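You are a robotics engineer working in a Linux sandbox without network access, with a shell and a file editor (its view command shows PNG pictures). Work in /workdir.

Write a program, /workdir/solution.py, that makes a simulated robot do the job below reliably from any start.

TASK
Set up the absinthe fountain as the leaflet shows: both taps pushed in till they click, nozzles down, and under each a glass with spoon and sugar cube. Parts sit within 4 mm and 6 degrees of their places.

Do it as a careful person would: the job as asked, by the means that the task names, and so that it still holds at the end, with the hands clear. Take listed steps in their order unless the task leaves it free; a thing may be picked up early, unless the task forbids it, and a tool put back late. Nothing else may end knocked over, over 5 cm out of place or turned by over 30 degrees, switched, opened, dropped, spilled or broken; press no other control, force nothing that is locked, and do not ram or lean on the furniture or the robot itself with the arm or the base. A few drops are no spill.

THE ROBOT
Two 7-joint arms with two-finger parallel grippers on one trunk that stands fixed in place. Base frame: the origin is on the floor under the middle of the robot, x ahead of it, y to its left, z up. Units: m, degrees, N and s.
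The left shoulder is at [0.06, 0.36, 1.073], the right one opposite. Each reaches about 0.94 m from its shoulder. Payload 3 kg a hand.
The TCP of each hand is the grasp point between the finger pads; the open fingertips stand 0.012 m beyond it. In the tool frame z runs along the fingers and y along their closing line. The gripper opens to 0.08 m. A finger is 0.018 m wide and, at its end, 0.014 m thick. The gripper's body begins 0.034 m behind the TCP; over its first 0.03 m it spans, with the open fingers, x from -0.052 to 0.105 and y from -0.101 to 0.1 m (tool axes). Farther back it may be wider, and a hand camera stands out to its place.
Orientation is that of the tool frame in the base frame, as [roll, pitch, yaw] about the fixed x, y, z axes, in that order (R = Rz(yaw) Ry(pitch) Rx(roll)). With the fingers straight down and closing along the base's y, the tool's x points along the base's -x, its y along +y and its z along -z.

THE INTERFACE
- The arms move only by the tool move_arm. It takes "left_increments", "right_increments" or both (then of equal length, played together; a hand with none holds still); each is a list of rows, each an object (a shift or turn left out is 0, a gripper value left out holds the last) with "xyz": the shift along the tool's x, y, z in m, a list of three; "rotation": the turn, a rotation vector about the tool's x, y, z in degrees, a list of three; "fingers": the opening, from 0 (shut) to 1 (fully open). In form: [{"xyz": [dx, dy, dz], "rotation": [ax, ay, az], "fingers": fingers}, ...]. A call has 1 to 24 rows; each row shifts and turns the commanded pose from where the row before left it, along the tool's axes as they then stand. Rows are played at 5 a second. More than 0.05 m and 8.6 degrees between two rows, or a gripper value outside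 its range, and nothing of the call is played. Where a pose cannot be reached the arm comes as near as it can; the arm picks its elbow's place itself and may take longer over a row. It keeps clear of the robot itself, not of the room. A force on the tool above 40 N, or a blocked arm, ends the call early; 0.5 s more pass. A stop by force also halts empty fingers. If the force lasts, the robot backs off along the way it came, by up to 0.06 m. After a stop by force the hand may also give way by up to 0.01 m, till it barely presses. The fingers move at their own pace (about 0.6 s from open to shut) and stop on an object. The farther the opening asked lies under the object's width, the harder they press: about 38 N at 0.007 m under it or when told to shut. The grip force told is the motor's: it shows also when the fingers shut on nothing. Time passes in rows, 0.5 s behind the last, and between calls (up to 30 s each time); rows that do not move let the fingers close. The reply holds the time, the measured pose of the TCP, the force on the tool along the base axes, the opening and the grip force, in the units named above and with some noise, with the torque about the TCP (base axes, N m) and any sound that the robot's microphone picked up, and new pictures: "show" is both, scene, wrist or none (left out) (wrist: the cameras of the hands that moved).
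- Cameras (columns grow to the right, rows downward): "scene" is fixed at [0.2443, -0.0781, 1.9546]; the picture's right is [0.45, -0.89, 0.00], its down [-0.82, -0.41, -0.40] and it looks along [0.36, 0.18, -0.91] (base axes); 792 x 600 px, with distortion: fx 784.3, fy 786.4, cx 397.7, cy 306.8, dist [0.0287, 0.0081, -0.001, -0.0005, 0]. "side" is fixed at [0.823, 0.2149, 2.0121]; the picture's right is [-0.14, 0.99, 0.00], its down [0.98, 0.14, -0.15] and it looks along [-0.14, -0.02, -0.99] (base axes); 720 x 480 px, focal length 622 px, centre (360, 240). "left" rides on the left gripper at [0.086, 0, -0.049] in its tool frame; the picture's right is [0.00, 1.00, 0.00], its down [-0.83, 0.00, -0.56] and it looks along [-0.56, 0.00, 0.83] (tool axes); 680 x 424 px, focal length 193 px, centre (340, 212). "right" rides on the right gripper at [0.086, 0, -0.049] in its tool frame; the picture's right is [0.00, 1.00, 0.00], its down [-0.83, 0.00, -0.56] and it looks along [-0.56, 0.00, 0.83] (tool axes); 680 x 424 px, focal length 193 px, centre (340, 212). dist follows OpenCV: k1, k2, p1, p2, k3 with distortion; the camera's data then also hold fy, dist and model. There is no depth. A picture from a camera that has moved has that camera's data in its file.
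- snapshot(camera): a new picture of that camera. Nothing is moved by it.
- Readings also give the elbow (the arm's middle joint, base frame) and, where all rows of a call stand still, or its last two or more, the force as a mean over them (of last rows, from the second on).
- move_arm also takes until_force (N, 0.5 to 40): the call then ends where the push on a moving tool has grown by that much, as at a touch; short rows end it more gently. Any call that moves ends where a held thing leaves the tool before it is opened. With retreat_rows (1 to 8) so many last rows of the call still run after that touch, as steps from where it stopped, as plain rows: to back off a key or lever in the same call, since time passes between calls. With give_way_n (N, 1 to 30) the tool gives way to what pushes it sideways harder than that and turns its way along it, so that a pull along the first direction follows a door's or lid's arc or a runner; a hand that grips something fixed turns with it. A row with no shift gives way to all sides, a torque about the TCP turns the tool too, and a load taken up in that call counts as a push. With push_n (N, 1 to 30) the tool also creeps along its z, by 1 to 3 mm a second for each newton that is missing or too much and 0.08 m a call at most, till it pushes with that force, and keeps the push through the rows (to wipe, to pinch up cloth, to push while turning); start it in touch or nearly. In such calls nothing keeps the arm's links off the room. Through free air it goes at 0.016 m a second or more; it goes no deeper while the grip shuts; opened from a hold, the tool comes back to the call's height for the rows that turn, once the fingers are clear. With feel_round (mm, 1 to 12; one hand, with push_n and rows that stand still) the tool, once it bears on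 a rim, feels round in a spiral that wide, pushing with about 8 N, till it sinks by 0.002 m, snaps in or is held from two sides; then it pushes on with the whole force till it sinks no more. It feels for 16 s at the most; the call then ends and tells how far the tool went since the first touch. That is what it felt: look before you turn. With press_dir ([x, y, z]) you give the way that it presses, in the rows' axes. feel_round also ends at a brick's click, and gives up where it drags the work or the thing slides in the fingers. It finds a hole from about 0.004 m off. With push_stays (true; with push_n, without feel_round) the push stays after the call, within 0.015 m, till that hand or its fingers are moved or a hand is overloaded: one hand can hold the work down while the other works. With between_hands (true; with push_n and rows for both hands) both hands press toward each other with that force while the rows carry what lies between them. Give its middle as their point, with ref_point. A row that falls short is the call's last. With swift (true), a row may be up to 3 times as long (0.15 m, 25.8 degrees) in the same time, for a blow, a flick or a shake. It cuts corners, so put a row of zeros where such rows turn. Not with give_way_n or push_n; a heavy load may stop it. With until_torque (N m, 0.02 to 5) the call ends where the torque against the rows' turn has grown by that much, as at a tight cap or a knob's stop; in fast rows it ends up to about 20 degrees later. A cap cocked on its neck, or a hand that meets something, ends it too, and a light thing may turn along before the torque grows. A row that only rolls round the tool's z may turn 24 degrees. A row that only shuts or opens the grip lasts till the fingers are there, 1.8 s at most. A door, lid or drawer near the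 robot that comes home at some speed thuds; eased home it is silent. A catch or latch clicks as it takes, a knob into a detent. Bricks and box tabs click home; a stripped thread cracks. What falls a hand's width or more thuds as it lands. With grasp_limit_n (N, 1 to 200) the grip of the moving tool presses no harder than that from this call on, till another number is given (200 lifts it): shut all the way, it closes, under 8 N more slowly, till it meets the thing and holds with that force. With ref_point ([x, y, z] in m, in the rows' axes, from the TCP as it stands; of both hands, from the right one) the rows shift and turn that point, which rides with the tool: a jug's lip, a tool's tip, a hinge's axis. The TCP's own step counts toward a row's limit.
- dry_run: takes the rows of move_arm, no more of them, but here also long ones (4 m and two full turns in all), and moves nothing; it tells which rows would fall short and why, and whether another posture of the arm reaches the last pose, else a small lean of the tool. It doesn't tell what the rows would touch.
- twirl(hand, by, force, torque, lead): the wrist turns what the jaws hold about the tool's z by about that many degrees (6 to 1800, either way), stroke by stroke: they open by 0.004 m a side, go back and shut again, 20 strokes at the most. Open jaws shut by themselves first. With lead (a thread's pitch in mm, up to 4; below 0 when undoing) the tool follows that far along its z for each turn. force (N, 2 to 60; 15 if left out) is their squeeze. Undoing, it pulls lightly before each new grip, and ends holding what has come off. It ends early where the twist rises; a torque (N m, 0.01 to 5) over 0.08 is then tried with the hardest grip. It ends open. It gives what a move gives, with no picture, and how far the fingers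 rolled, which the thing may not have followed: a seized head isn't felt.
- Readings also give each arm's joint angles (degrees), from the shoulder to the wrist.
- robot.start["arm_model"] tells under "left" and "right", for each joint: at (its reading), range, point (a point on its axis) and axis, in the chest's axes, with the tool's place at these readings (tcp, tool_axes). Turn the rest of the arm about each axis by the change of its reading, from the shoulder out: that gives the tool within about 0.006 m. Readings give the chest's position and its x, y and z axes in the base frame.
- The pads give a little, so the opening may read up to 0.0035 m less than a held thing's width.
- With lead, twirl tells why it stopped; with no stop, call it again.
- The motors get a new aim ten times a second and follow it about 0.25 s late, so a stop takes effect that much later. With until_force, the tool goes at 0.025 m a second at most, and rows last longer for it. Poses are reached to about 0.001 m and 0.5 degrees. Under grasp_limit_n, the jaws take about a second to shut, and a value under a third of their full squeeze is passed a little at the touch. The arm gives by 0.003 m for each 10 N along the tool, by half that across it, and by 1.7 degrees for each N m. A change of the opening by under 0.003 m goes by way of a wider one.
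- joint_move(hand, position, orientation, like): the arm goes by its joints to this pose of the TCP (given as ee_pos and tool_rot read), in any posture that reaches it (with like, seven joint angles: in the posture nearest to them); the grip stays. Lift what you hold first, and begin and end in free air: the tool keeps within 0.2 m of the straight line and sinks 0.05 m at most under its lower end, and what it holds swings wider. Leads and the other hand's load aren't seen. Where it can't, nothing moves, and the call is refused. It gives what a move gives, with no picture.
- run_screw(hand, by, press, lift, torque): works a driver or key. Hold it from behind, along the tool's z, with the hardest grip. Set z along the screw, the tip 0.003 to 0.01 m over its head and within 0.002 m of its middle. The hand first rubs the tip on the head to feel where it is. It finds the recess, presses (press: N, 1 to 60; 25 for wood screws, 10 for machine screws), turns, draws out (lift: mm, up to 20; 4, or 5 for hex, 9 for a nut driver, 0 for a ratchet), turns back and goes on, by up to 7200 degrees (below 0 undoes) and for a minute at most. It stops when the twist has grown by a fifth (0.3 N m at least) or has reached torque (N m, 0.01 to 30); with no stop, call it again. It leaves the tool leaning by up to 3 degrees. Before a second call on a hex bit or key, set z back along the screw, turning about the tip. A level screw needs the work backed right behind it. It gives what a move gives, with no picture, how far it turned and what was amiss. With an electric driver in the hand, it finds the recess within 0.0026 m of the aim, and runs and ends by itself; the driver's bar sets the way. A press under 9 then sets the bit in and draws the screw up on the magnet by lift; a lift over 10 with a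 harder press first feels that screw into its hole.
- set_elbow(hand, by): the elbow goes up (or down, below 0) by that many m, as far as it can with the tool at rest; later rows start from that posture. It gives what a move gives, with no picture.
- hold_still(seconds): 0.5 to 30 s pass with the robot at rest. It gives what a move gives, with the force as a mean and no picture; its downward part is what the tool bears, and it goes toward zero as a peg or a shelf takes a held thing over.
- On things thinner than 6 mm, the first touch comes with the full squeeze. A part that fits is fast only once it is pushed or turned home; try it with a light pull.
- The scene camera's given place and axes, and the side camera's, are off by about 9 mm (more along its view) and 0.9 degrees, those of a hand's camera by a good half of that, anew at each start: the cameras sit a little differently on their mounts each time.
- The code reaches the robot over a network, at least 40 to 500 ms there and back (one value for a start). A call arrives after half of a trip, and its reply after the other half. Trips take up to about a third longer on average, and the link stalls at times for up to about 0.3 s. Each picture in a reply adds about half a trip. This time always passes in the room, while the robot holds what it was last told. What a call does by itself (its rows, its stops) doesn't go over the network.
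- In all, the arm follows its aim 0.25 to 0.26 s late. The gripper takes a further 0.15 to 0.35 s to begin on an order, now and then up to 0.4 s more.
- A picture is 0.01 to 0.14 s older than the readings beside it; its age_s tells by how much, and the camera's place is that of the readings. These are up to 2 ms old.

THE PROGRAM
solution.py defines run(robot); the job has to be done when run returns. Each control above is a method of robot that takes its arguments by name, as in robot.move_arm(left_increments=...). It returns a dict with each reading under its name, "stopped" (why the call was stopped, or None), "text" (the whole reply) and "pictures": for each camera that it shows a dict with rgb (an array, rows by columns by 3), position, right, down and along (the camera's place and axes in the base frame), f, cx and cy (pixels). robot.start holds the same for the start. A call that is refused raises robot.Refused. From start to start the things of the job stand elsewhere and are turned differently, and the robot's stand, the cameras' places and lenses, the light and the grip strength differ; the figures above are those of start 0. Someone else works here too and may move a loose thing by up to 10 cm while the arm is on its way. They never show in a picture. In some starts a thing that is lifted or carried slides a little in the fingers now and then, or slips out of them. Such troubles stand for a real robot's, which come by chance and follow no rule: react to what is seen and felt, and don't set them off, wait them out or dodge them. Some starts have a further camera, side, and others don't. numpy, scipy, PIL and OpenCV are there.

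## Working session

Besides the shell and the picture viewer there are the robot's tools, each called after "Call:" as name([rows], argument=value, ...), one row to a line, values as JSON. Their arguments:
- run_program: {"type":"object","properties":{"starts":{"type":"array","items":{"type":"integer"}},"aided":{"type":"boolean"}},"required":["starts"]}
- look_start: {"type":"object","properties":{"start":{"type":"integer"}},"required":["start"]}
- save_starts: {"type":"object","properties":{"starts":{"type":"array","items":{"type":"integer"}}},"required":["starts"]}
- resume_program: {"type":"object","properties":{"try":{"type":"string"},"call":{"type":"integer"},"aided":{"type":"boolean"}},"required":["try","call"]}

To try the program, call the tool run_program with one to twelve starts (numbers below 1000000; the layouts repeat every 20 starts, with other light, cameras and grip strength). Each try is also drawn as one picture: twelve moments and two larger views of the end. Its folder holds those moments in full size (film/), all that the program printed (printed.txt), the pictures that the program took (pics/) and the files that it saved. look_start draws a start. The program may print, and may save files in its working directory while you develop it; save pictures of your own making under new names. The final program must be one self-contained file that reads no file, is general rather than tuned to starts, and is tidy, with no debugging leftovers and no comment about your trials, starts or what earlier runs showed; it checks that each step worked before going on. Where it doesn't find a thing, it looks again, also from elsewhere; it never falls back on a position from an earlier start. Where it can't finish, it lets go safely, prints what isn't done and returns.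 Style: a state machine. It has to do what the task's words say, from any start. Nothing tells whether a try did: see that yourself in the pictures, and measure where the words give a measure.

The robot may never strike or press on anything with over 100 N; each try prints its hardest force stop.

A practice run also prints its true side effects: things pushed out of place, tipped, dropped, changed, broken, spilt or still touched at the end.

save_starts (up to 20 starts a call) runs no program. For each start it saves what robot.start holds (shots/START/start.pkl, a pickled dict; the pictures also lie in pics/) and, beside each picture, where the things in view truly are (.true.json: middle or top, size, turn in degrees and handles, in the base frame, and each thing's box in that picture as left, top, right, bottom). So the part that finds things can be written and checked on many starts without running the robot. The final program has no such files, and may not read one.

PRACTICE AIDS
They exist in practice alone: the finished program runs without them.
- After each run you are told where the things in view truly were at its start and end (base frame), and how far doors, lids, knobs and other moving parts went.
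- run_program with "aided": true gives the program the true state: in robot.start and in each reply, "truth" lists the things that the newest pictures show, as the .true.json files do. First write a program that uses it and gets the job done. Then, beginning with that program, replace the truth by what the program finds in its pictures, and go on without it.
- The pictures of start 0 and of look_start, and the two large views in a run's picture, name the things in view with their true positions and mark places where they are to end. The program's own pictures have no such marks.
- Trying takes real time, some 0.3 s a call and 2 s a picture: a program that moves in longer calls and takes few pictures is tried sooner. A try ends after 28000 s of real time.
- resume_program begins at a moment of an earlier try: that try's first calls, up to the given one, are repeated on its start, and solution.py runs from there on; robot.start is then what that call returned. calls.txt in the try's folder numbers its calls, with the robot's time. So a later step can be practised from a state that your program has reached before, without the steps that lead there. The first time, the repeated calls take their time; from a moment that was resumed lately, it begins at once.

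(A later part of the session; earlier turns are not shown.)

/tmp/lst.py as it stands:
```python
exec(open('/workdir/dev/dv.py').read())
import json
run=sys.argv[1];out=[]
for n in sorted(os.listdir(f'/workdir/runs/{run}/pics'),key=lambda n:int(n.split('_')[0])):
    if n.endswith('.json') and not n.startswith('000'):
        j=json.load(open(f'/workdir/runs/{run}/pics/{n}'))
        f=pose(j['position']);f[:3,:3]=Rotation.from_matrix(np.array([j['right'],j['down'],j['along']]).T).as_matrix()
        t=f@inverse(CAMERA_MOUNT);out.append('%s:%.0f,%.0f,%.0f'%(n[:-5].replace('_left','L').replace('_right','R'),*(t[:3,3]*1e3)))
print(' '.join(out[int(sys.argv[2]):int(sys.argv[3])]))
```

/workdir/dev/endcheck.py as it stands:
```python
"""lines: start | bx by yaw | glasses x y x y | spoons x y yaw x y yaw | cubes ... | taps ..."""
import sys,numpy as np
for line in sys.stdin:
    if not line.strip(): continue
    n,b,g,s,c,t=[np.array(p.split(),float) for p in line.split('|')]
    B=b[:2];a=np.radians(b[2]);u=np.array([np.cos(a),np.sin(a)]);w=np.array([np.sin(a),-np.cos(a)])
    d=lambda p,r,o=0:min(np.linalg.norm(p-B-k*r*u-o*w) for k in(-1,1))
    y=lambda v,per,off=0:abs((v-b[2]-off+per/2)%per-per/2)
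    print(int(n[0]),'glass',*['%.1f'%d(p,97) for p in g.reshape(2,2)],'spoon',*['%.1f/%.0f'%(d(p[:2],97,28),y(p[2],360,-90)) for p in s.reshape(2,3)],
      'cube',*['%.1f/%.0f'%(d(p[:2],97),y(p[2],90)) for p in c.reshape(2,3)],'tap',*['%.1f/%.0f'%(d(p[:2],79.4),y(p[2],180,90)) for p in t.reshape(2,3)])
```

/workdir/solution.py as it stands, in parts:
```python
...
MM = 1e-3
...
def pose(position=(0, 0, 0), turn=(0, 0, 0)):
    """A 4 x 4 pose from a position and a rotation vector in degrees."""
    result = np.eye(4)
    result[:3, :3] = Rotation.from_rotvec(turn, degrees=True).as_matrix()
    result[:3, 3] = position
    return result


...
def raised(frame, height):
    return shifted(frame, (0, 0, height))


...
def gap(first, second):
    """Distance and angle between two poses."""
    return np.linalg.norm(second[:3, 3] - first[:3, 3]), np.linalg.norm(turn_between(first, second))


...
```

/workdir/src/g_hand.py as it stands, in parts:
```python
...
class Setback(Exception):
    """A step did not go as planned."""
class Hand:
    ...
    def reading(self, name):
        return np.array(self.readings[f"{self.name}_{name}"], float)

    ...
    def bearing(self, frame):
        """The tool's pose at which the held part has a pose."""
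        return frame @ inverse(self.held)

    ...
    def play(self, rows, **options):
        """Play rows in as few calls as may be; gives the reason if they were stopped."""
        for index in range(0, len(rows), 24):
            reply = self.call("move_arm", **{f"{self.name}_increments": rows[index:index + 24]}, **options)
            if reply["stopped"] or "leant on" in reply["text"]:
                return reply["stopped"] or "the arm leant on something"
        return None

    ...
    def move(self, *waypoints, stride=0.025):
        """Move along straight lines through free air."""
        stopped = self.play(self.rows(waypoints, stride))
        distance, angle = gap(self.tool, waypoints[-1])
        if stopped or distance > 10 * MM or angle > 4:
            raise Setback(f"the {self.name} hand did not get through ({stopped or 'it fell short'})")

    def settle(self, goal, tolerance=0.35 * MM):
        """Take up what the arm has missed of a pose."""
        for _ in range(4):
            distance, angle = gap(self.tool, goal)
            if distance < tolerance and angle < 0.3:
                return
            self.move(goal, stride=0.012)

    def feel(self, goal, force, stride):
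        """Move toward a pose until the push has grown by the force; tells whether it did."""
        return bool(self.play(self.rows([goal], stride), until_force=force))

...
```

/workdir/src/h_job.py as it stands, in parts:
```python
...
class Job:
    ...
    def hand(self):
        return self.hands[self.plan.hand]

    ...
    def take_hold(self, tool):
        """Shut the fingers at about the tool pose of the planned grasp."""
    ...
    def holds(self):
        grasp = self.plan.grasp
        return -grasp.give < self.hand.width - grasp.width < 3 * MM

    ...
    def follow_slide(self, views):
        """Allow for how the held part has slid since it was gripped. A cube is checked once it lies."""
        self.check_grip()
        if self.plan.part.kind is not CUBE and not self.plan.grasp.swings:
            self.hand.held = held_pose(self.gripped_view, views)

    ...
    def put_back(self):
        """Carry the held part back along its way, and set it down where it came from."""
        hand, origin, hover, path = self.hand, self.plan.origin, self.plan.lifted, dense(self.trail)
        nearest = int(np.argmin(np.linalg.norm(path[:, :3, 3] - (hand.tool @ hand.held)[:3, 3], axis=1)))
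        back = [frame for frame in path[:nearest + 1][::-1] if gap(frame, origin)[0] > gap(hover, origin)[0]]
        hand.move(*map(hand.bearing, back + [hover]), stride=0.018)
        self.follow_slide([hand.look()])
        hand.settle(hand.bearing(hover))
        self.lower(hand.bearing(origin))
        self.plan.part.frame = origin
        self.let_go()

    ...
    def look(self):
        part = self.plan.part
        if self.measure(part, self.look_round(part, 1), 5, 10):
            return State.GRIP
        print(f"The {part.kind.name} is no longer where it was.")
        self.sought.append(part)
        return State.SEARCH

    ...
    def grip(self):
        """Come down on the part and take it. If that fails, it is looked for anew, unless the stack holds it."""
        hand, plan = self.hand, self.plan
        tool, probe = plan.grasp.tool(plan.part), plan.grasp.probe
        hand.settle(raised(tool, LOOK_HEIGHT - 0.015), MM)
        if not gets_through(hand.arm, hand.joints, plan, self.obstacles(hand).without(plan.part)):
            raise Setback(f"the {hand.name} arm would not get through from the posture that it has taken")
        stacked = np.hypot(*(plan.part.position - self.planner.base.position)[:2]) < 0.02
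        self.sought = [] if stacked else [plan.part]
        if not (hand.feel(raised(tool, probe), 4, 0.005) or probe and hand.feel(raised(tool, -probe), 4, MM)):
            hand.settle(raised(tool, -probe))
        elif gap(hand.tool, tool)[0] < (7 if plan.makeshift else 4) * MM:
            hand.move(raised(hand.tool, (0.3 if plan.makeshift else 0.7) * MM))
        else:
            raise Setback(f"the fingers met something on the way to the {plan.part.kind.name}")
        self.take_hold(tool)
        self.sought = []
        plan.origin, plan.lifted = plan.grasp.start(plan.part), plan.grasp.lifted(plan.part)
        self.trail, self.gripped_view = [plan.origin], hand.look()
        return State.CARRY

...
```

View /workdir/runs/046_start146/film.png

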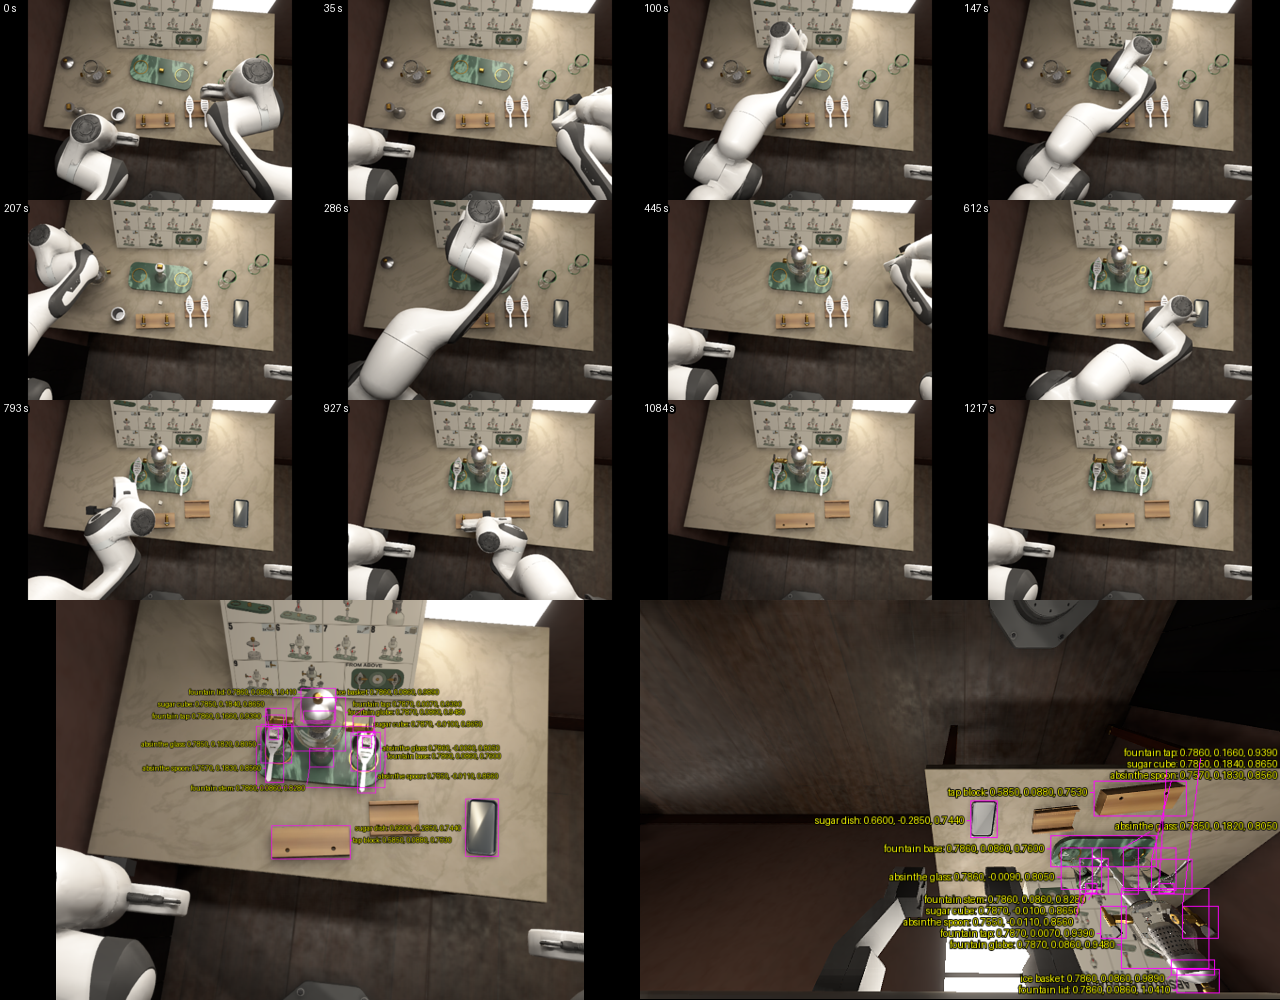

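Call:
run_program(starts=[148,149,150,151,152,153,154,155])

```text
start 148: the program ran to its end; ended at 740 s after 453 calls; force stops 1, the hardest at 40 N; side effects: none; picture: runs/047_start148/film.png
truly, at the start (base frame, m): fountain base middle [0.737, 0.109, 0.76], turned -93.0 degrees; fountain stem middle [0.698, 0.301, 0.812], turned -178.0 degrees; fountain globe middle [0.794, 0.368, 0.807], turned -92.0 degrees; ice basket middle [0.75, 0.513, 0.778], turned 24.0 degrees; fountain lid middle [0.674, 0.38, 0.761], turned 179.0 degrees; absinthe glass middle [0.89, -0.257, 0.789], turned 56.0 degrees; absinthe spoon middle [0.619, -0.098, 0.758], turned 179.0 degrees; sugar cube middle [0.77, -0.275, 0.748], turned 31.0 degrees; absinthe glass middle [0.908, -0.147, 0.789], turned 53.0 degrees; absinthe spoon middle [0.617, -0.164, 0.758], turned 179.0 degrees; sugar cube middle [0.77, -0.127, 0.748], turned -53.0 degrees; fountain tap middle [0.577, 0.214, 0.776], turned -98.0 degrees; fountain tap middle [0.564, 0.115, 0.776], turned -98.0 degrees; tap block middle [0.571, 0.165, 0.753], turned -98.0 degrees; spoon rest middle [0.629, -0.132, 0.748], turned -91.0 degrees; sugar dish middle [0.66, -0.235, 0.744], turned 0.0 degrees
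truly, at the end (base frame, m): fountain base middle [0.737, 0.109, 0.76], turned -93.0 degrees; fountain stem middle [0.737, 0.109, 0.828], turned 87.0 degrees; fountain globe middle [0.737, 0.109, 0.948], turned -92.0 degrees; ice basket middle [0.737, 0.108, 0.989], turned 16.0 degrees; fountain lid middle [0.737, 0.108, 1.041], turned 177.0 degrees; absinthe glass middle [0.733, 0.013, 0.805], turned 67.0 degrees; absinthe spoon middle [0.714, 0.207, 0.856], turned 177.0 degrees; sugar cube middle [0.77, -0.275, 0.748], turned 31.0 degrees; absinthe glass middle [0.744, 0.204, 0.805], turned 50.0 degrees; absinthe spoon middle [0.568, -0.055, 0.741], turned 175.0 degrees; sugar cube middle [0.77, -0.127, 0.748], turned -53.0 degrees; fountain tap middle [0.577, 0.214, 0.776], turned -98.0 degrees; fountain tap middle [0.564, 0.115, 0.776], turned -98.0 degrees; spoon rest middle [0.629, -0.132, 0.748], turned -91.0 degrees; tap block middle [0.571, 0.165, 0.753], turned -98.0 degrees; sugar dish middle [0.66, -0.235, 0.744], turned 0.0 degrees
truly, parts that move: back bar lamp switch rocker turns from -7 (shut) to 7 (open) degrees: 7 at the start, 7 to 7 on the way, 7 at the end
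Setback in CARRY: the left hand did not get through (stopped in row 22 (left hand): the held thing left the tool; the commanded pose is now the measured one).
Setback in CARRY: the spoon is not in the fingers.
Setback in RECOVER: the spoon is not in the fingers.
Setback in RECOVER: the spoon is not in the fingers.
Setback in RECOVER: the spoon is not in the fingers.
Setback in RECOVER: the spoon is not in the fingers.
Setback in RECOVER: the spoon is not in the fingers.
Setback in RECOVER: the spoon is not in the fingers.
Setback in RECOVER: the spoon is not in the fingers.
Setback in RECOVER: the spoon is not in the fingers.
Setback in RECOVER: the spoon is not in the fingers.
Setback in RECOVER: the spoon is not in the fingers.
Setback in RECOVER: the spoon is not in the fingers.
Setback in RECOVER: the spoon is not in the fingers.
Setback in RECOVER: the spoon is not in the fingers.
Setback in FINISH: the spoon is not in the fingers.
Not done: right spoon, left cube, right cube, left tap, right tap.

start 149: the program ran to its end; ended at 921 s after 570 calls; force stops 0; side effects: none; picture: runs/047_start149/film.png
truly, at the start (base frame, m): fountain base middle [0.754, 0.16, 0.76], turned -99.0 degrees; fountain stem middle [0.606, 0.469, 0.812], turned -55.0 degrees; fountain globe middle [0.794, 0.418, 0.807], turned -124.0 degrees; ice basket middle [0.722, 0.557, 0.778], turned -48.0 degrees; fountain lid middle [0.846, 0.576, 0.761], turned 133.0 degrees; absinthe glass middle [0.801, -0.078, 0.789], turned -111.0 degrees; absinthe spoon middle [0.667, -0.068, 0.758], turned 176.0 degrees; sugar cube middle [0.86, -0.222, 0.748], turned 71.0 degrees; absinthe glass middle [0.797, -0.186, 0.789], turned -108.0 degrees; absinthe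 spoon middle [0.662, -0.134, 0.758], turned 176.0 degrees; sugar cube middle [0.763, -0.327, 0.748], turned -122.0 degrees; fountain tap middle [0.587, 0.169, 0.776], turned -82.0 degrees; fountain tap middle [0.601, 0.069, 0.776], turned -82.0 degrees; spoon rest middle [0.676, -0.102, 0.748], turned -94.0 degrees; sugar dish middle [0.66, -0.235, 0.744], turned 0.0 degrees; tap block middle [0.594, 0.119, 0.753], turned -82.0 degrees
truly, at the end (base frame, m): fountain base middle [0.754, 0.16, 0.76], turned -99.0 degrees; fountain stem middle [0.754, 0.16, 0.828], turned -99.0 degrees; fountain globe middle [0.754, 0.161, 0.948], turned -99.0 degrees; ice basket middle [0.754, 0.162, 0.989], turned -42.0 degrees; fountain lid middle [0.754, 0.161, 1.041], turned 125.0 degrees; absinthe glass middle [0.77, 0.255, 0.805], turned -136.0 degrees; absinthe spoon middle [0.742, 0.26, 0.856], turned 171.0 degrees; sugar cube middle [0.738, 0.063, 0.865], turned 81.0 degrees; absinthe glass middle [0.74, 0.065, 0.805], turned -102.0 degrees; absinthe spoon middle [0.708, 0.068, 0.856], turned 171.0 degrees; sugar cube middle [0.77, 0.254, 0.865], turned -99.0 degrees; fountain tap middle [0.766, 0.239, 0.939], turned 171.0 degrees; fountain tap middle [0.741, 0.082, 0.939], turned -9.0 degrees; back bar lamp switch rocker middle [0.57, 0.635, 1.193], turned to 7.0 degrees (shut -7.0, open 7.0); tap block middle [0.594, 0.119, 0.753], turned -82.0 degrees; sugar dish middle [0.66, -0.235, 0.744], turned 0.0 degrees
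truly, parts that move: back bar lamp switch rocker turns from -7 (shut) to 7 (open) degrees: 7 at the start, 7 to 7 on the way, 7 at the end
The fountain is set up.

start 150: the program ran to its end; ended at 862 s after 581 calls; force stops 0; side effects: none; picture: runs/047_start150/film.png
truly, at the start (base frame, m): fountain base middle [0.79, 0.219, 0.76], turned -86.0 degrees; fountain stem middle [0.806, 0.579, 0.812], turned -18.0 degrees; fountain globe middle [0.818, 0.474, 0.807], turned -86.0 degrees; ice basket middle [0.666, 0.378, 0.778], turned 2.0 degrees; fountain lid middle [0.703, 0.597, 0.761], turned -141.0 degrees; absinthe glass middle [0.786, -0.003, 0.789], turned -72.0 degrees; absinthe spoon middle [0.64, 0.019, 0.758], turned -178.0 degrees; sugar cube middle [0.708, -0.215, 0.748], turned -121.0 degrees; absinthe glass middle [0.804, -0.097, 0.789], turned -111.0 degrees; absinthe spoon middle [0.643, -0.047, 0.758], turned -178.0 degrees; sugar cube middle [0.539, 0.056, 0.748], turned -31.0 degrees; fountain tap middle [0.652, 0.199, 0.776], turned -106.0 degrees; fountain tap middle [0.624, 0.103, 0.776], turned -106.0 degrees; sugar dish middle [0.66, -0.135, 0.744], turned 0.0 degrees; spoon rest middle [0.652, -0.014, 0.748], turned -88.0 degrees; tap block middle [0.638, 0.151, 0.753], turned -106.0 degrees
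truly, at the end (base frame, m): fountain base middle [0.79, 0.22, 0.76], turned -96.0 degrees; fountain stem middle [0.79, 0.22, 0.828], turned -96.0 degrees; fountain globe middle [0.79, 0.22, 0.948], turned -96.0 degrees; ice basket middle [0.79, 0.22, 0.989], turned -3.0 degrees; fountain lid middle [0.79, 0.22, 1.041], turned -146.0 degrees; absinthe glass middle [0.801, 0.316, 0.805], turned -78.0 degrees; absinthe spoon middle [0.772, 0.318, 0.856], turned 173.0 degrees; sugar cube middle [0.781, 0.122, 0.865], turned -96.0 degrees; absinthe glass middle [0.781, 0.124, 0.805], turned -116.0 degrees; absinthe spoon middle [0.754, 0.127, 0.856], turned 174.0 degrees; sugar cube middle [0.8, 0.315, 0.865], turned -96.0 degrees; fountain tap middle [0.798, 0.299, 0.939], turned 174.0 degrees; fountain tap middle [0.782, 0.141, 0.939], turned -6.0 degrees; tap block middle [0.638, 0.151, 0.753], turned -106.0 degrees
The fountain is set up.

start 151: the program ran to its end; ended at 1110 s after 580 calls; force stops 0; side effects: none; picture: runs/047_start151/film.png
truly, at the start (base frame, m): fountain base middle [0.789, 0.187, 0.76], turned -76.0 degrees; fountain stem middle [0.59, 0.552, 0.812], turned -137.0 degrees; fountain globe middle [0.83, 0.458, 0.807], turned 98.0 degrees; ice basket middle [0.691, 0.47, 0.778], turned -16.0 degrees; fountain lid middle [0.721, 0.563, 0.761], turned -1.0 degrees; absinthe glass middle [0.791, -0.058, 0.789], turned -146.0 degrees; absinthe spoon middle [0.601, 0.089, 0.758], turned 154.0 degrees; sugar cube middle [0.826, -0.139, 0.748], turned -38.0 degrees; absinthe glass middle [0.789, -0.233, 0.789], turned -89.0 degrees; absinthe spoon middle [0.572, 0.029, 0.758], turned 154.0 degrees; sugar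 cube middle [0.632, -0.081, 0.748], turned -88.0 degrees; fountain tap middle [0.621, 0.304, 0.776], turned -86.0 degrees; fountain tap middle [0.628, 0.204, 0.776], turned -86.0 degrees; sugar dish middle [0.66, -0.185, 0.744], turned 0.0 degrees; spoon rest middle [0.596, 0.054, 0.748], turned -116.0 degrees; back bar lamp switch rocker middle [0.57, 0.685, 1.193], turned to 7.0 degrees (shut -7.0, open 7.0)
truly, at the end (base frame, m): fountain base middle [0.774, 0.188, 0.76], turned -96.0 degrees; fountain stem middle [0.774, 0.188, 0.828], turned -96.0 degrees; fountain globe middle [0.774, 0.188, 0.948], turned 84.0 degrees; ice basket middle [0.774, 0.188, 0.989], turned -22.0 degrees; fountain lid middle [0.774, 0.188, 1.041], turned -7.0 degrees; absinthe glass middle [0.783, 0.284, 0.805], turned -167.0 degrees; absinthe spoon middle [0.756, 0.287, 0.856], turned 174.0 degrees; sugar cube middle [0.765, 0.092, 0.865], turned -6.0 degrees; absinthe glass middle [0.764, 0.093, 0.805], turned -97.0 degrees; absinthe spoon middle [0.736, 0.094, 0.856], turned 174.0 degrees; sugar cube middle [0.784, 0.284, 0.865], turned -96.0 degrees; fountain tap middle [0.782, 0.267, 0.939], turned 174.0 degrees; fountain tap middle [0.765, 0.109, 0.939], turned -6.0 degrees; tap block middle [0.624, 0.254, 0.753], turned -86.0 degrees; sugar dish middle [0.66, -0.185, 0.744], turned 0.0 degrees
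truly, parts that move: back bar lamp switch rocker turns from -7 (shut) to 7 (open) degrees: 7 at the start, 7 to 7 on the way, 7 at the end
Setback in GRIP: the glass is not in the fingers.
The fountain is set up.

start 152: the program ran to its end; ended at 955 s after 539 calls; force stops 0; side effects: none; picture: runs/047_start152/film.png
truly, at the start (base frame, m): fountain base middle [0.792, 0.253, 0.76], turned -88.0 degrees; fountain stem middle [0.676, 0.589, 0.812], turned 17.0 degrees; fountain globe middle [0.647, 0.405, 0.807], turned 9.0 degrees; ice basket middle [0.556, 0.559, 0.778], turned -53.0 degrees; fountain lid middle [0.805, 0.501, 0.761], turned 2.0 degrees; absinthe glass middle [0.816, 0.038, 0.789], turned -117.0 degrees; absinthe spoon middle [0.644, 0.011, 0.758], turned -171.0 degrees; sugar cube middle [0.551, 0.166, 0.748], turned -115.0 degrees; absinthe glass middle [0.898, -0.147, 0.789], turned -70.0 degrees; absinthe spoon middle [0.654, -0.054, 0.758], turned -171.0 degrees; sugar cube middle [0.661, 0.076, 0.748], turned 105.0 degrees; fountain tap middle [0.64, 0.266, 0.776], turned -85.0 degrees; fountain tap middle [0.648, 0.167, 0.776], turned -85.0 degrees; spoon rest middle [0.66, -0.02, 0.748], turned -81.0 degrees; sugar dish middle [0.66, -0.135, 0.744], turned 0.0 degrees; tap block middle [0.645, 0.217, 0.753], turned -85.0 degrees
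truly, at the end (base frame, m): fountain base middle [0.791, 0.282, 0.76], turned -96.0 degrees; fountain stem middle [0.791, 0.283, 0.828], turned 84.0 degrees; fountain globe middle [0.791, 0.283, 0.948], turned 84.0 degrees; ice basket middle [0.791, 0.283, 0.989], turned -59.0 degrees; fountain lid middle [0.791, 0.283, 1.041], turned -4.0 degrees; absinthe glass middle [0.802, 0.377, 0.805], turned -123.0 degrees; absinthe spoon middle [0.773, 0.382, 0.856], turned 174.0 degrees; sugar cube middle [0.802, 0.378, 0.865], turned 175.0 degrees; absinthe glass middle [0.783, 0.188, 0.805], turned -61.0 degrees; absinthe spoon middle [0.753, 0.19, 0.856], turned 174.0 degrees; sugar cube middle [0.782, 0.186, 0.865], turned 173.0 degrees; fountain tap middle [0.799, 0.362, 0.939], turned 174.0 degrees; fountain tap middle [0.783, 0.204, 0.939], turned -6.0 degrees; tap block middle [0.645, 0.217, 0.753], turned -85.0 degrees; back bar lamp switch rocker middle [0.57, 0.735, 1.193], turned to 7.0 degrees (shut -7.0, open 7.0)
truly, parts that move: back bar lamp switch rocker turns from -7 (shut) to 7 (open) degrees: 7 at the start, 7 to 7 on the way, 7 at the end
The fountain is set up.

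start 153: the program ran to its end; ended at 908 s after 524 calls; force stops 0; side effects: none; picture: runs/047_start153/film.png
truly, at the start (base frame, m): fountain base middle [0.73, 0.193, 0.76], turned -94.0 degrees; fountain stem middle [0.573, 0.463, 0.812], turned 112.0 degrees; fountain globe middle [0.766, 0.479, 0.807], turned 65.0 degrees; ice basket middle [0.576, 0.349, 0.778], turned -27.0 degrees; fountain lid middle [0.751, 0.615, 0.761], turned 146.0 degrees; absinthe glass middle [0.8, -0.022, 0.789], turned 121.0 degrees; absinthe spoon middle [0.633, -0.012, 0.758], turned 171.0 degrees; sugar cube middle [0.83, -0.152, 0.748], turned -59.0 degrees; absinthe glass middle [0.926, -0.123, 0.789], turned 81.0 degrees; absinthe spoon middle [0.623, -0.078, 0.758], turned 171.0 degrees; sugar cube middle [0.668, -0.27, 0.748], turned -170.0 degrees; fountain tap middle [0.567, 0.205, 0.776], turned -88.0 degrees; fountain tap middle [0.571, 0.105, 0.776], turned -88.0 degrees; back bar lamp switch rocker middle [0.57, 0.685, 1.193], turned to 7.0 degrees (shut -7.0, open 7.0); tap block middle [0.569, 0.155, 0.753], turned -88.0 degrees
truly, at the end (base frame, m): fountain base middle [0.73, 0.193, 0.76], turned -94.0 degrees; fountain stem middle [0.73, 0.193, 0.828], turned 86.0 degrees; fountain globe middle [0.73, 0.193, 0.948], turned 87.0 degrees; ice basket middle [0.73, 0.192, 0.989], turned -30.0 degrees; fountain lid middle [0.73, 0.192, 1.041], turned 143.0 degrees; absinthe glass middle [0.737, 0.288, 0.805], turned 102.0 degrees; absinthe spoon middle [0.707, 0.292, 0.856], turned 177.0 degrees; sugar cube middle [0.723, 0.096, 0.865], turned -4.0 degrees; absinthe glass middle [0.724, 0.097, 0.805], turned 108.0 degrees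; absinthe spoon middle [0.695, 0.097, 0.856], turned 177.0 degrees; sugar cube middle [0.735, 0.29, 0.865], turned 177.0 degrees; fountain tap middle [0.735, 0.272, 0.939], turned 177.0 degrees; fountain tap middle [0.725, 0.114, 0.939], turned -3.0 degrees; tap block middle [0.57, 0.155, 0.753], turned -88.0 degrees; back bar lamp switch rocker middle [0.57, 0.685, 1.193], turned to 7.0 degrees (shut -7.0, open 7.0); sugar dish middle [0.66, -0.185, 0.744], turned 0.0 degrees
truly, parts that move: back bar lamp switch rocker turns from -7 (shut) to 7 (open) degrees: 7 at the start, 7 to 7 on the way, 7 at the end
The fountain is set up.

start 154: the program ran to its end; ended at 993 s after 558 calls; force stops 0; side effects: none; picture: runs/047_start154/film.png
truly, at the start (base frame, m): fountain base middle [0.76, 0.172, 0.76], turned -83.0 degrees; fountain stem middle [0.586, 0.361, 0.812], turned 106.0 degrees; fountain globe middle [0.795, 0.409, 0.807], turned 174.0 degrees; ice basket middle [0.574, 0.518, 0.778], turned -90.0 degrees; fountain lid middle [0.792, 0.571, 0.761], turned 158.0 degrees; absinthe glass middle [0.787, -0.048, 0.789], turned 167.0 degrees; absinthe spoon middle [0.649, -0.027, 0.758], turned -180.0 degrees; sugar cube middle [0.67, -0.244, 0.748], turned -7.0 degrees; absinthe glass middle [0.847, -0.154, 0.789], turned 30.0 degrees; absinthe spoon middle [0.649, -0.093, 0.758], turned -180.0 degrees; sugar cube middle [0.544, -0.054, 0.748], turned -114.0 degrees; fountain tap middle [0.618, 0.258, 0.776], turned -98.0 degrees; fountain tap middle [0.604, 0.159, 0.776], turned -98.0 degrees; sugar dish middle [0.66, -0.185, 0.744], turned 0.0 degrees; spoon rest middle [0.66, -0.06, 0.748], turned -90.0 degrees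; tap block middle [0.612, 0.208, 0.753], turned -98.0 degrees
truly, at the end (base frame, m): fountain base middle [0.76, 0.172, 0.76], turned -83.0 degrees; fountain stem middle [0.76, 0.171, 0.828], turned 97.0 degrees; fountain globe middle [0.76, 0.171, 0.948], turned 98.0 degrees; ice basket middle [0.761, 0.17, 0.989], turned -83.0 degrees; fountain lid middle [0.76, 0.17, 1.041], turned 169.0 degrees; absinthe glass middle [0.75, 0.268, 0.805], turned 175.0 degrees; absinthe spoon middle [0.745, 0.072, 0.856], turned -173.0 degrees; sugar cube middle [0.772, 0.076, 0.865], turned 7.0 degrees; absinthe glass middle [0.774, 0.076, 0.805], turned 37.0 degrees; absinthe spoon middle [0.721, 0.265, 0.856], turned -173.0 degrees; sugar cube middle [0.749, 0.268, 0.865], turned -173.0 degrees; fountain tap middle [0.749, 0.25, 0.939], turned -172.0 degrees; fountain tap middle [0.772, 0.093, 0.939], turned 8.0 degrees; tap block middle [0.612, 0.208, 0.753], turned -98.0 degrees; back bar lamp switch rocker middle [0.57, 0.685, 1.193], turned to 7.0 degrees (shut -7.0, open 7.0); sugar dish middle [0.66, -0.185, 0.744], turned 0.0 degrees
truly, parts that move: back bar lamp switch rocker turns from -7 (shut) to 7 (open) degrees: 7 at the start, 7 to 7 on the way, 7 at the end
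The right spoon does not sit true.
The fountain is set up.

start 155: the program ran to its end; ended at 1114 s after 640 calls; force stops 0; side effects: none; picture: runs/047_start155/film.png
truly, at the start (base frame, m): fountain base middle [0.81, 0.212, 0.76], turned -90.0 degrees; fountain stem middle [0.589, 0.473, 0.812], turned 11.0 degrees; fountain globe middle [0.73, 0.471, 0.807], turned 21.0 degrees; ice basket middle [0.589, 0.573, 0.778], turned -71.0 degrees; fountain lid middle [0.751, 0.674, 0.761], turned 169.0 degrees; absinthe glass middle [0.779, -0.023, 0.789], turned 2.0 degrees; absinthe spoon middle [0.623, 0.019, 0.758], turned -167.0 degrees; sugar cube middle [0.891, -0.093, 0.748], turned -122.0 degrees; absinthe glass middle [0.833, -0.167, 0.789], turned 150.0 degrees; absinthe spoon middle [0.638, -0.045, 0.758], turned -167.0 degrees; sugar cube middle [0.698, 0.138, 0.748], turned 4.0 degrees; fountain tap middle [0.604, 0.346, 0.776], turned -72.0 degrees; fountain tap middle [0.635, 0.251, 0.776], turned -72.0 degrees; tap block middle [0.62, 0.299, 0.753], turned -72.0 degrees; spoon rest middle [0.642, -0.01, 0.748], turned -77.0 degrees; sugar dish middle [0.66, -0.135, 0.744], turned 0.0 degrees
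truly, at the end (base frame, m): fountain base middle [0.795, 0.273, 0.76], turned -96.0 degrees; fountain stem middle [0.795, 0.273, 0.828], turned 84.0 degrees; fountain globe middle [0.795, 0.273, 0.948], turned 84.0 degrees; ice basket middle [0.795, 0.273, 0.989], turned -77.0 degrees; fountain lid middle [0.795, 0.273, 1.041], turned 132.0 degrees; absinthe glass middle [0.807, 0.369, 0.805], turned -3.0 degrees; absinthe spoon middle [0.777, 0.372, 0.856], turned 174.0 degrees; sugar cube middle [0.806, 0.369, 0.865], turned 174.0 degrees; absinthe glass middle [0.785, 0.178, 0.805], turned 160.0 degrees; absinthe spoon middle [0.757, 0.18, 0.856], turned 174.0 degrees; sugar cube middle [0.785, 0.176, 0.865], turned 84.0 degrees; fountain tap middle [0.803, 0.352, 0.939], turned 174.0 degrees; fountain tap middle [0.786, 0.194, 0.939], turned -6.0 degrees; tap block middle [0.619, 0.299, 0.753], turned -72.0 degrees
The right cube does not sit true.
The fountain is set up.
```

```bash
cat /tmp/r046.txt
```

```text
046_start140 roll 0.6 m0.41 roll 0.3 m0.43
046_start141 roll -0.8 m0.36 roll -0.3 m0.40
046_start142 roll -2.6 m0.36 roll 1.3 m0.36
046_start143 roll -0.2 m0.43 roll 1.0 m0.40
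046_start144 roll -2.7 m0.35 roll 1.3 m0.36
046_start145 roll -1.4 m0.35 roll 0.6 m0.36
046_start146 roll -1.7 m0.32 roll 3.3 m0.32
046_start147 roll 0.4 m0.39 roll 0.6 m0.36
```

```bash
cd /workdir; python - <<'EOF'
import os,glob,time,collections
B=collections.defaultdict(list)
for d in glob.glob('runs/*_start*'):
    B[d[5:8]].append(d)
prev=None
for k in sorted(B):
    t=max(os.path.getmtime(d) for d in B[k])
    w=[]
    for d in B[k]:
        if os.path.exists(d+'/trace.txt'):
            l=open(d+'/trace.txt').read().strip().split('\n')[-1].split()
            if 'wall' in l: w.append(int(float(l[l.index('wall')+1])/60))
    if len(B[k])>=8: print(k,len(B[k]),time.strftime('%d %H:%M',time.gmtime(t)),'since prev %.0f'%((t-prev)/60),w,sum(os.path.exists(d+'/film.png') for d in B[k]))
    prev=t
EOF
python /tmp/lst.py 047_start148 62 200; tail -75 runs/047_start148/calls.txt | tr '\n' ';' | sed 's/move_arm/m/g'
```

```text
014 10 22 12:28 since prev 0 [] 10
024 8 22 12:29 since prev 0 [20, 33, 32, 28, 21, 31, 27, 27] 8
026 8 22 12:29 since prev 0 [26, 30, 26, 28, 20, 21, 31, 33] 8
028 8 22 12:29 since prev 0 [33, 26, 25, 25, 25, 26, 25, 25] 8
029 8 22 12:29 since prev 0 [25, 41, 39, 34, 41, 33, 32, 37] 8
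030 8 22 12:29 since prev 0 [37, 31, 40, 33, 29, 14, 28, 31] 8
031 12 22 12:29 since prev 0 [] 0
032 8 22 12:29 since prev 0 [23, 29, 25, 23, 24, 27, 22, 22] 8
035 8 22 13:39 since prev 43 [] 8
036 8 22 14:26 since prev 46 [] 8
042 8 22 17:37 since prev 43 [] 8
046 8 22 19:15 since prev 31 [] 8
047 8 22 19:54 since prev 39 [] 8
327L:565,-96,821 329L:605,-96,822 338L:565,-96,762 343L:662,212,873 345L:663,252,873 354L:653,210,915 356L:676,234,938 367L:563,-162,822 369L:603,-162,823 380L:563,-162,761 391R:714,-14,928 393R:637,-59,944 397R:770,-31,912 401R:577,-258,929 404R:884,-258,929 407R:578,-81,929 409R:809,-125,944 414L:582,117,927 420L:827,234,993 424L:579,294,926 427L:886,295,926 430L:579,479,926 433L:885,478,927 442R:526,-50,816 444R:554,-21,815 455R:526,-51,754 459R:525,-50,777 462R:525,-50,777 466R:525,-50,777 469R:526,-50,778 472R:526,-50,777 475R:525,-50,777 478R:525,-51,778 481R:526,-51,778 484R:526,-50,777 487R:525,-51,778 490R:526,-50,777 493R:526,-50,777 496R:525,-51,777 498R:525,-50,778
379 616.9 s joint_move;380 618.5 s joint_move;381 619.3 s m;382 621.6 s joint_move;383 623.5 s joint_move;384 624.2 s m;385 626.9 s joint_move;386 628.8 s joint_move;387 629.6 s m;388 632.6 s joint_move;389 634.5 s joint_move;390 635.2 s m;391 668.6 s m;392 670.8 s joint_move;393 672.8 s joint_move;394 674.5 s joint_move;395 676.1 s joint_move;396 677.8 s joint_move;397 679.5 s joint_move;398 680.2 s m;399 681.8 s m;400 682.5 s m;401 683.9 s m;402 685.0 s m;403 685.7 s m;404 688.1 s m;405 689.9 s m;406 690.7 s m;407 691.4 s m;408 692.2 s m;409 693.0 s m;410 694.0 s m;411 694.7 s m;412 695.9 s m;413 697.5 s hold_still;414 698.2 s m;415 699.0 s m;416 700.6 s hold_still;417 701.4 s m;418 702.1 s m;419 703.8 s hold_still;420 704.5 s m;421 705.3 s m;422 706.9 s hold_still;423 707.7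 s m;424 708.5 s m;425 710.1 s hold_still;426 711.1 s m;427 711.8 s m;428 713.5 s hold_still;429 714.4 s m;430 715.2 s m;431 716.8 s hold_still;432 717.8 s m;433 718.6 s m;434 720.2 s hold_still;435 721.3 s m;436 722.1 s m;437 723.7 s hold_still;438 724.4 s m;439 725.2 s m;440 726.8 s hold_still;441 727.6 s m;442 728.4 s m;443 730.0 s hold_still;444 730.8 s m;445 731.5 s m;446 733.1 s hold_still;447 733.9 s m;448 734.7 s m;449 736.3 s hold_still;450 737.1 s m;451 737.8 s m;452 738.9 s m;453 739.6 s m;
```

View /workdir/runs/047_start148/film.png

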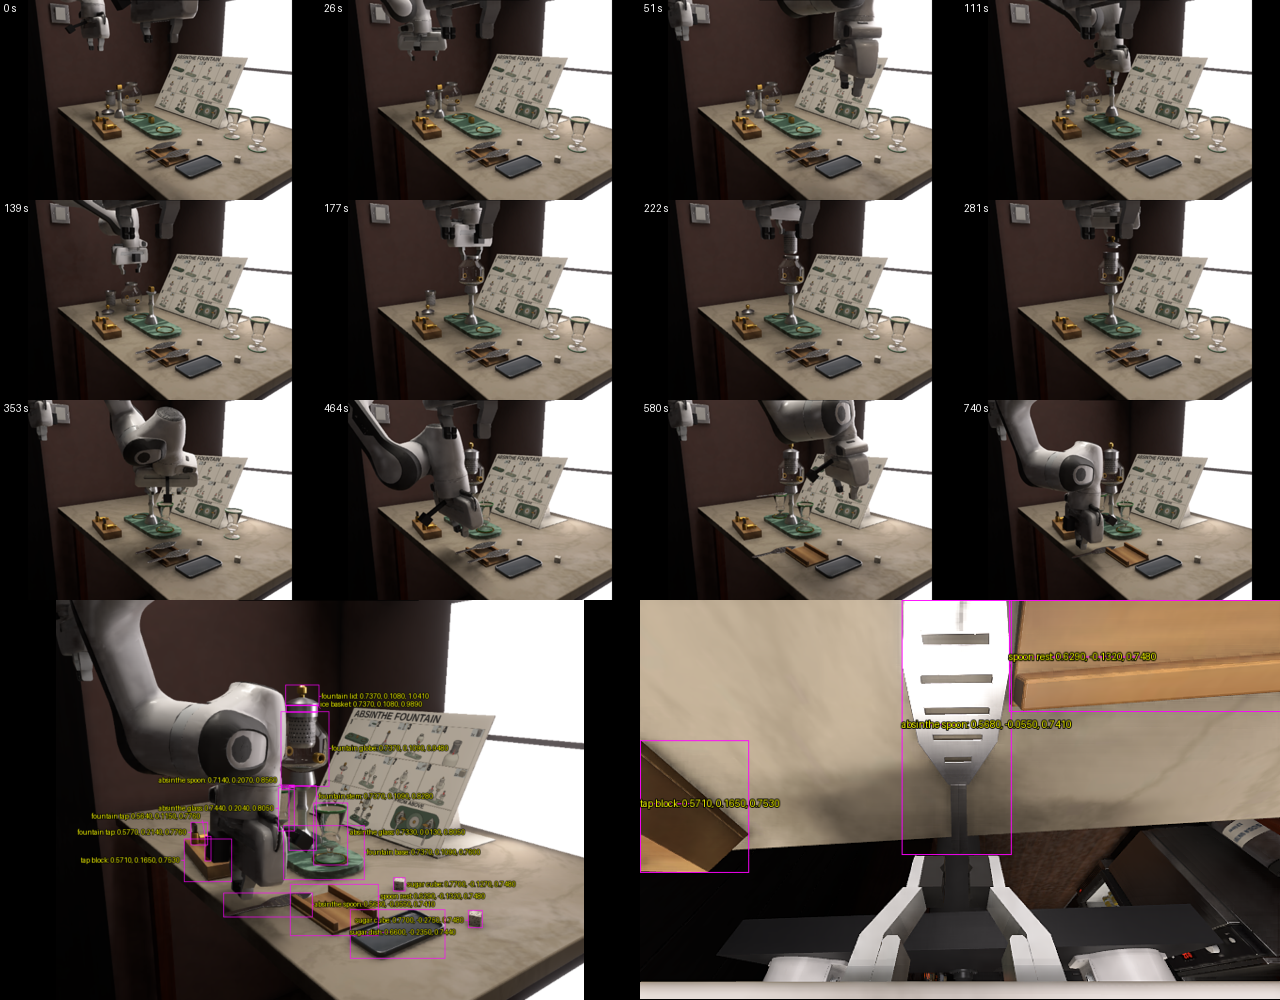

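```bash
cd /workdir; python - <<'EOF'
import cv2,numpy as np
R='runs/047_start148/pics/'
ims=[]
for n in ['442_right','455_right','459_right','498_right']:
    im=cv2.imread(R+n+'.png')[200:380,250:430];im=(255*(im/255.)**.6).astype(np.uint8)
    im=cv2.resize(im,None,fx=2,fy=2,interpolation=cv2.INTER_CUBIC)
    cv2.putText(im,n,(5,18),0,.6,(0,255,255),2);ims.append(im)
cv2.imwrite('/tmp/m148.png',np.hstack(ims))
EOF
ls runs/031_*/ | head -20; cat runs/031_*/printed.txt | head; free -m
```

```text
runs/031_start88/:
log.pkls
printed.txt
solution.py
trace.txt

runs/031_start89/:
log.pkls
printed.txt
solution.py
trace.txt

runs/031_start90/:
log.pkls
printed.txt
solution.py
trace.txt

runs/031_start91/:
log.pkls
               total        used        free      shared  buff/cache   available
Mem:            3984         371        3511          13         342        3613
Swap:              0           0           0
```

View /tmp/m148.png

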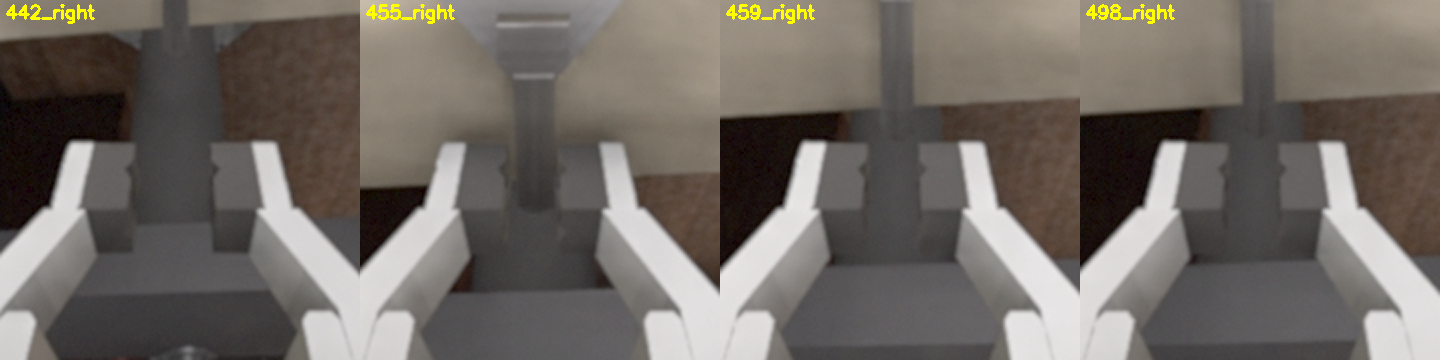

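```bash
cd /workdir; python - <<'EOF'
p='src/h_job.py';s=open(p).read()
old=s[s.index('        if not (hand.feel(raised(tool, probe), 4, 0.005)'):s.index('        self.take_hold(tool)\n')]
s=s.replace(old,'''        if hand.feel(raised(tool, probe), 4, 0.005) or probe and hand.feel(raised(tool, -probe), 4, MM):
            if gap(hand.tool, tool)[0] > (7 if plan.makeshift else 4) * MM:
                raise Setback(f"the fingers met something on the way to the {plan.part.kind.name}")
            hand.move(raised(hand.tool, (0.3 if plan.makeshift else 0.7) * MM))
        elif not probe:
            hand.settle(tool)
''')
old='''        self.follow_slide([hand.look()])
        hand.settle(hand.bearing(hover))
'''
assert s.count(old)==1
s=s.replace(old,'''        if self.holds():
            self.follow_slide([hand.look()])
        hand.settle(hand.bearing(hover))
''')
open(p,'w').write(s)
p='src/g_hand.py';s=open(p).read()
old=s[s.index('        """Take up what the arm has missed of a pose."""'):s.index('                return\n            self.move(goal, stride=0.012)')]
s=s.replace(old,'''        """Take up what the arm has missed of a pose, unless the hand meets something."""
        force = self.reading("force")
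        for _ in range(4):
            distance, angle = gap(self.tool, goal)
            if distance < tolerance and angle < 0.3 or np.linalg.norm(self.reading("force") - force) > 5:
''')
open(p,'w').write(s)
EOF
cat src/*.py > solution.py; diff dev/solution_046.py solution.py; python -c "import solution"; awk 'length>120' solution.py | wc -l
tail -qn1 runs/030_*/trace.txt runs/032_*/trace.txt | awk '{print $8}' | tr '\n' ' '; echo; tail -qn1 runs/031_*/trace.txt | cut -c1-80
cat > /tmp/e047.txt <<'EOF'
149|754 160 -99|770 255 740 65|742 260 171 708 68 171|738 63 81 770 254 -99|766 239 171 741 82 -9
150|790 220 -96|801 316 781 124|772 318 173 754 127 174|781 122 -96 800 315 -96|798 299 174 782 141 -6
151|774 188 -96|783 284 764 93|756 287 174 736 94 174|765 92 -6 784 284 -96|782 267 174 765 109 -6
152|791 282 -96|802 377 783 188|773 382 174 753 190 174|802 378 175 782 186 173|799 362 174 783 204 -6
153|730 193 -94|737 288 724 97|707 292 177 695 97 177|723 96 -4 735 290 177|735 272 177 725 114 -3
154|760 172 -83|750 268 774 76|745 72 -173 721 265 -173|772 76 7 749 268 -173|749 250 -172 772 93 8
155|795 273 -96|807 369 785 178|777 372 174 757 180 174|806 369 174 785 176 84|803 352 174 786 194 -6
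EOF
python dev/endcheck.py < /tmp/e047.txt
```

```text
1856c1856,1857
<         """Take up what the arm has missed of a pose."""
---
>         """Take up what the arm has missed of a pose, unless the hand meets something."""
>         force = self.reading("force")
1859c1860
<             if distance < tolerance and angle < 0.3:
---
>             if distance < tolerance and angle < 0.3 or np.linalg.norm(self.reading("force") - force) > 5:
2151c2152,2153
<         self.follow_slide([hand.look()])
---
>         if self.holds():
>             self.follow_slide([hand.look()])
2259,2261c2261,2263
<         if not (hand.feel(raised(tool, probe), 4, 0.005) or probe and hand.feel(raised(tool, -probe), 4, MM)):
<             hand.settle(raised(tool, -probe))
<         elif gap(hand.tool, tool)[0] < (7 if plan.makeshift else 4) * MM:
---
>         if hand.feel(raised(tool, probe), 4, 0.005) or probe and hand.feel(raised(tool, -probe), 4, MM):
>             if gap(hand.tool, tool)[0] > (7 if plan.makeshift else 4) * MM:
>                 raise Setback(f"the fingers met something on the way to the {plan.part.kind.name}")
2263,2264c2265,2266
<         else:
<             raise Setback(f"the fingers met something on the way to the {plan.part.kind.name}")
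---
>         elif not probe:
>             hand.settle(tool)
0
401 407 398 405 400 402 408 406 403 396 403 409 407 409 410 409 
   survey 0
   survey 0
   survey 0
   survey 0
   survey 0
   survey 0
   survey 0
   survey 0
   survey 0
   survey 0
   survey 0
   survey 0
149 glass 1.2 1.4 spoon 0.5/0 3.2/0 cube 1.5/0 2.0/0 tap 0.7/0 0.7/0
150 glass 1.0 1.2 spoon 1.4/1 2.1/0 cube 1.9/0 1.5/0 tap 0.3/0 0.3/0
151 glass 1.2 1.5 spoon 0.5/0 0.5/0 cube 1.2/0 0.5/0 tap 0.3/0 0.7/0
152 glass 1.7 3.3 spoon 0.7/0 1.5/0 cube 1.0/1 1.2/1 tap 1.1/0 1.0/0
153 glass 1.8 1.1 spoon 1.9/1 1.2/1 cube 0.3/0 1.8/1 tap 0.6/1 0.6/1
154 glass 1.8 2.2 spoon 1.0/0 0.6/0 cube 0.3/0 0.9/0 tap 1.6/1 2.3/1
155 glass 1.9 1.5 spoon 0.5/0 0.5/0 cube 1.0/0 0.5/0 tap 0.3/0 0.7/0
```

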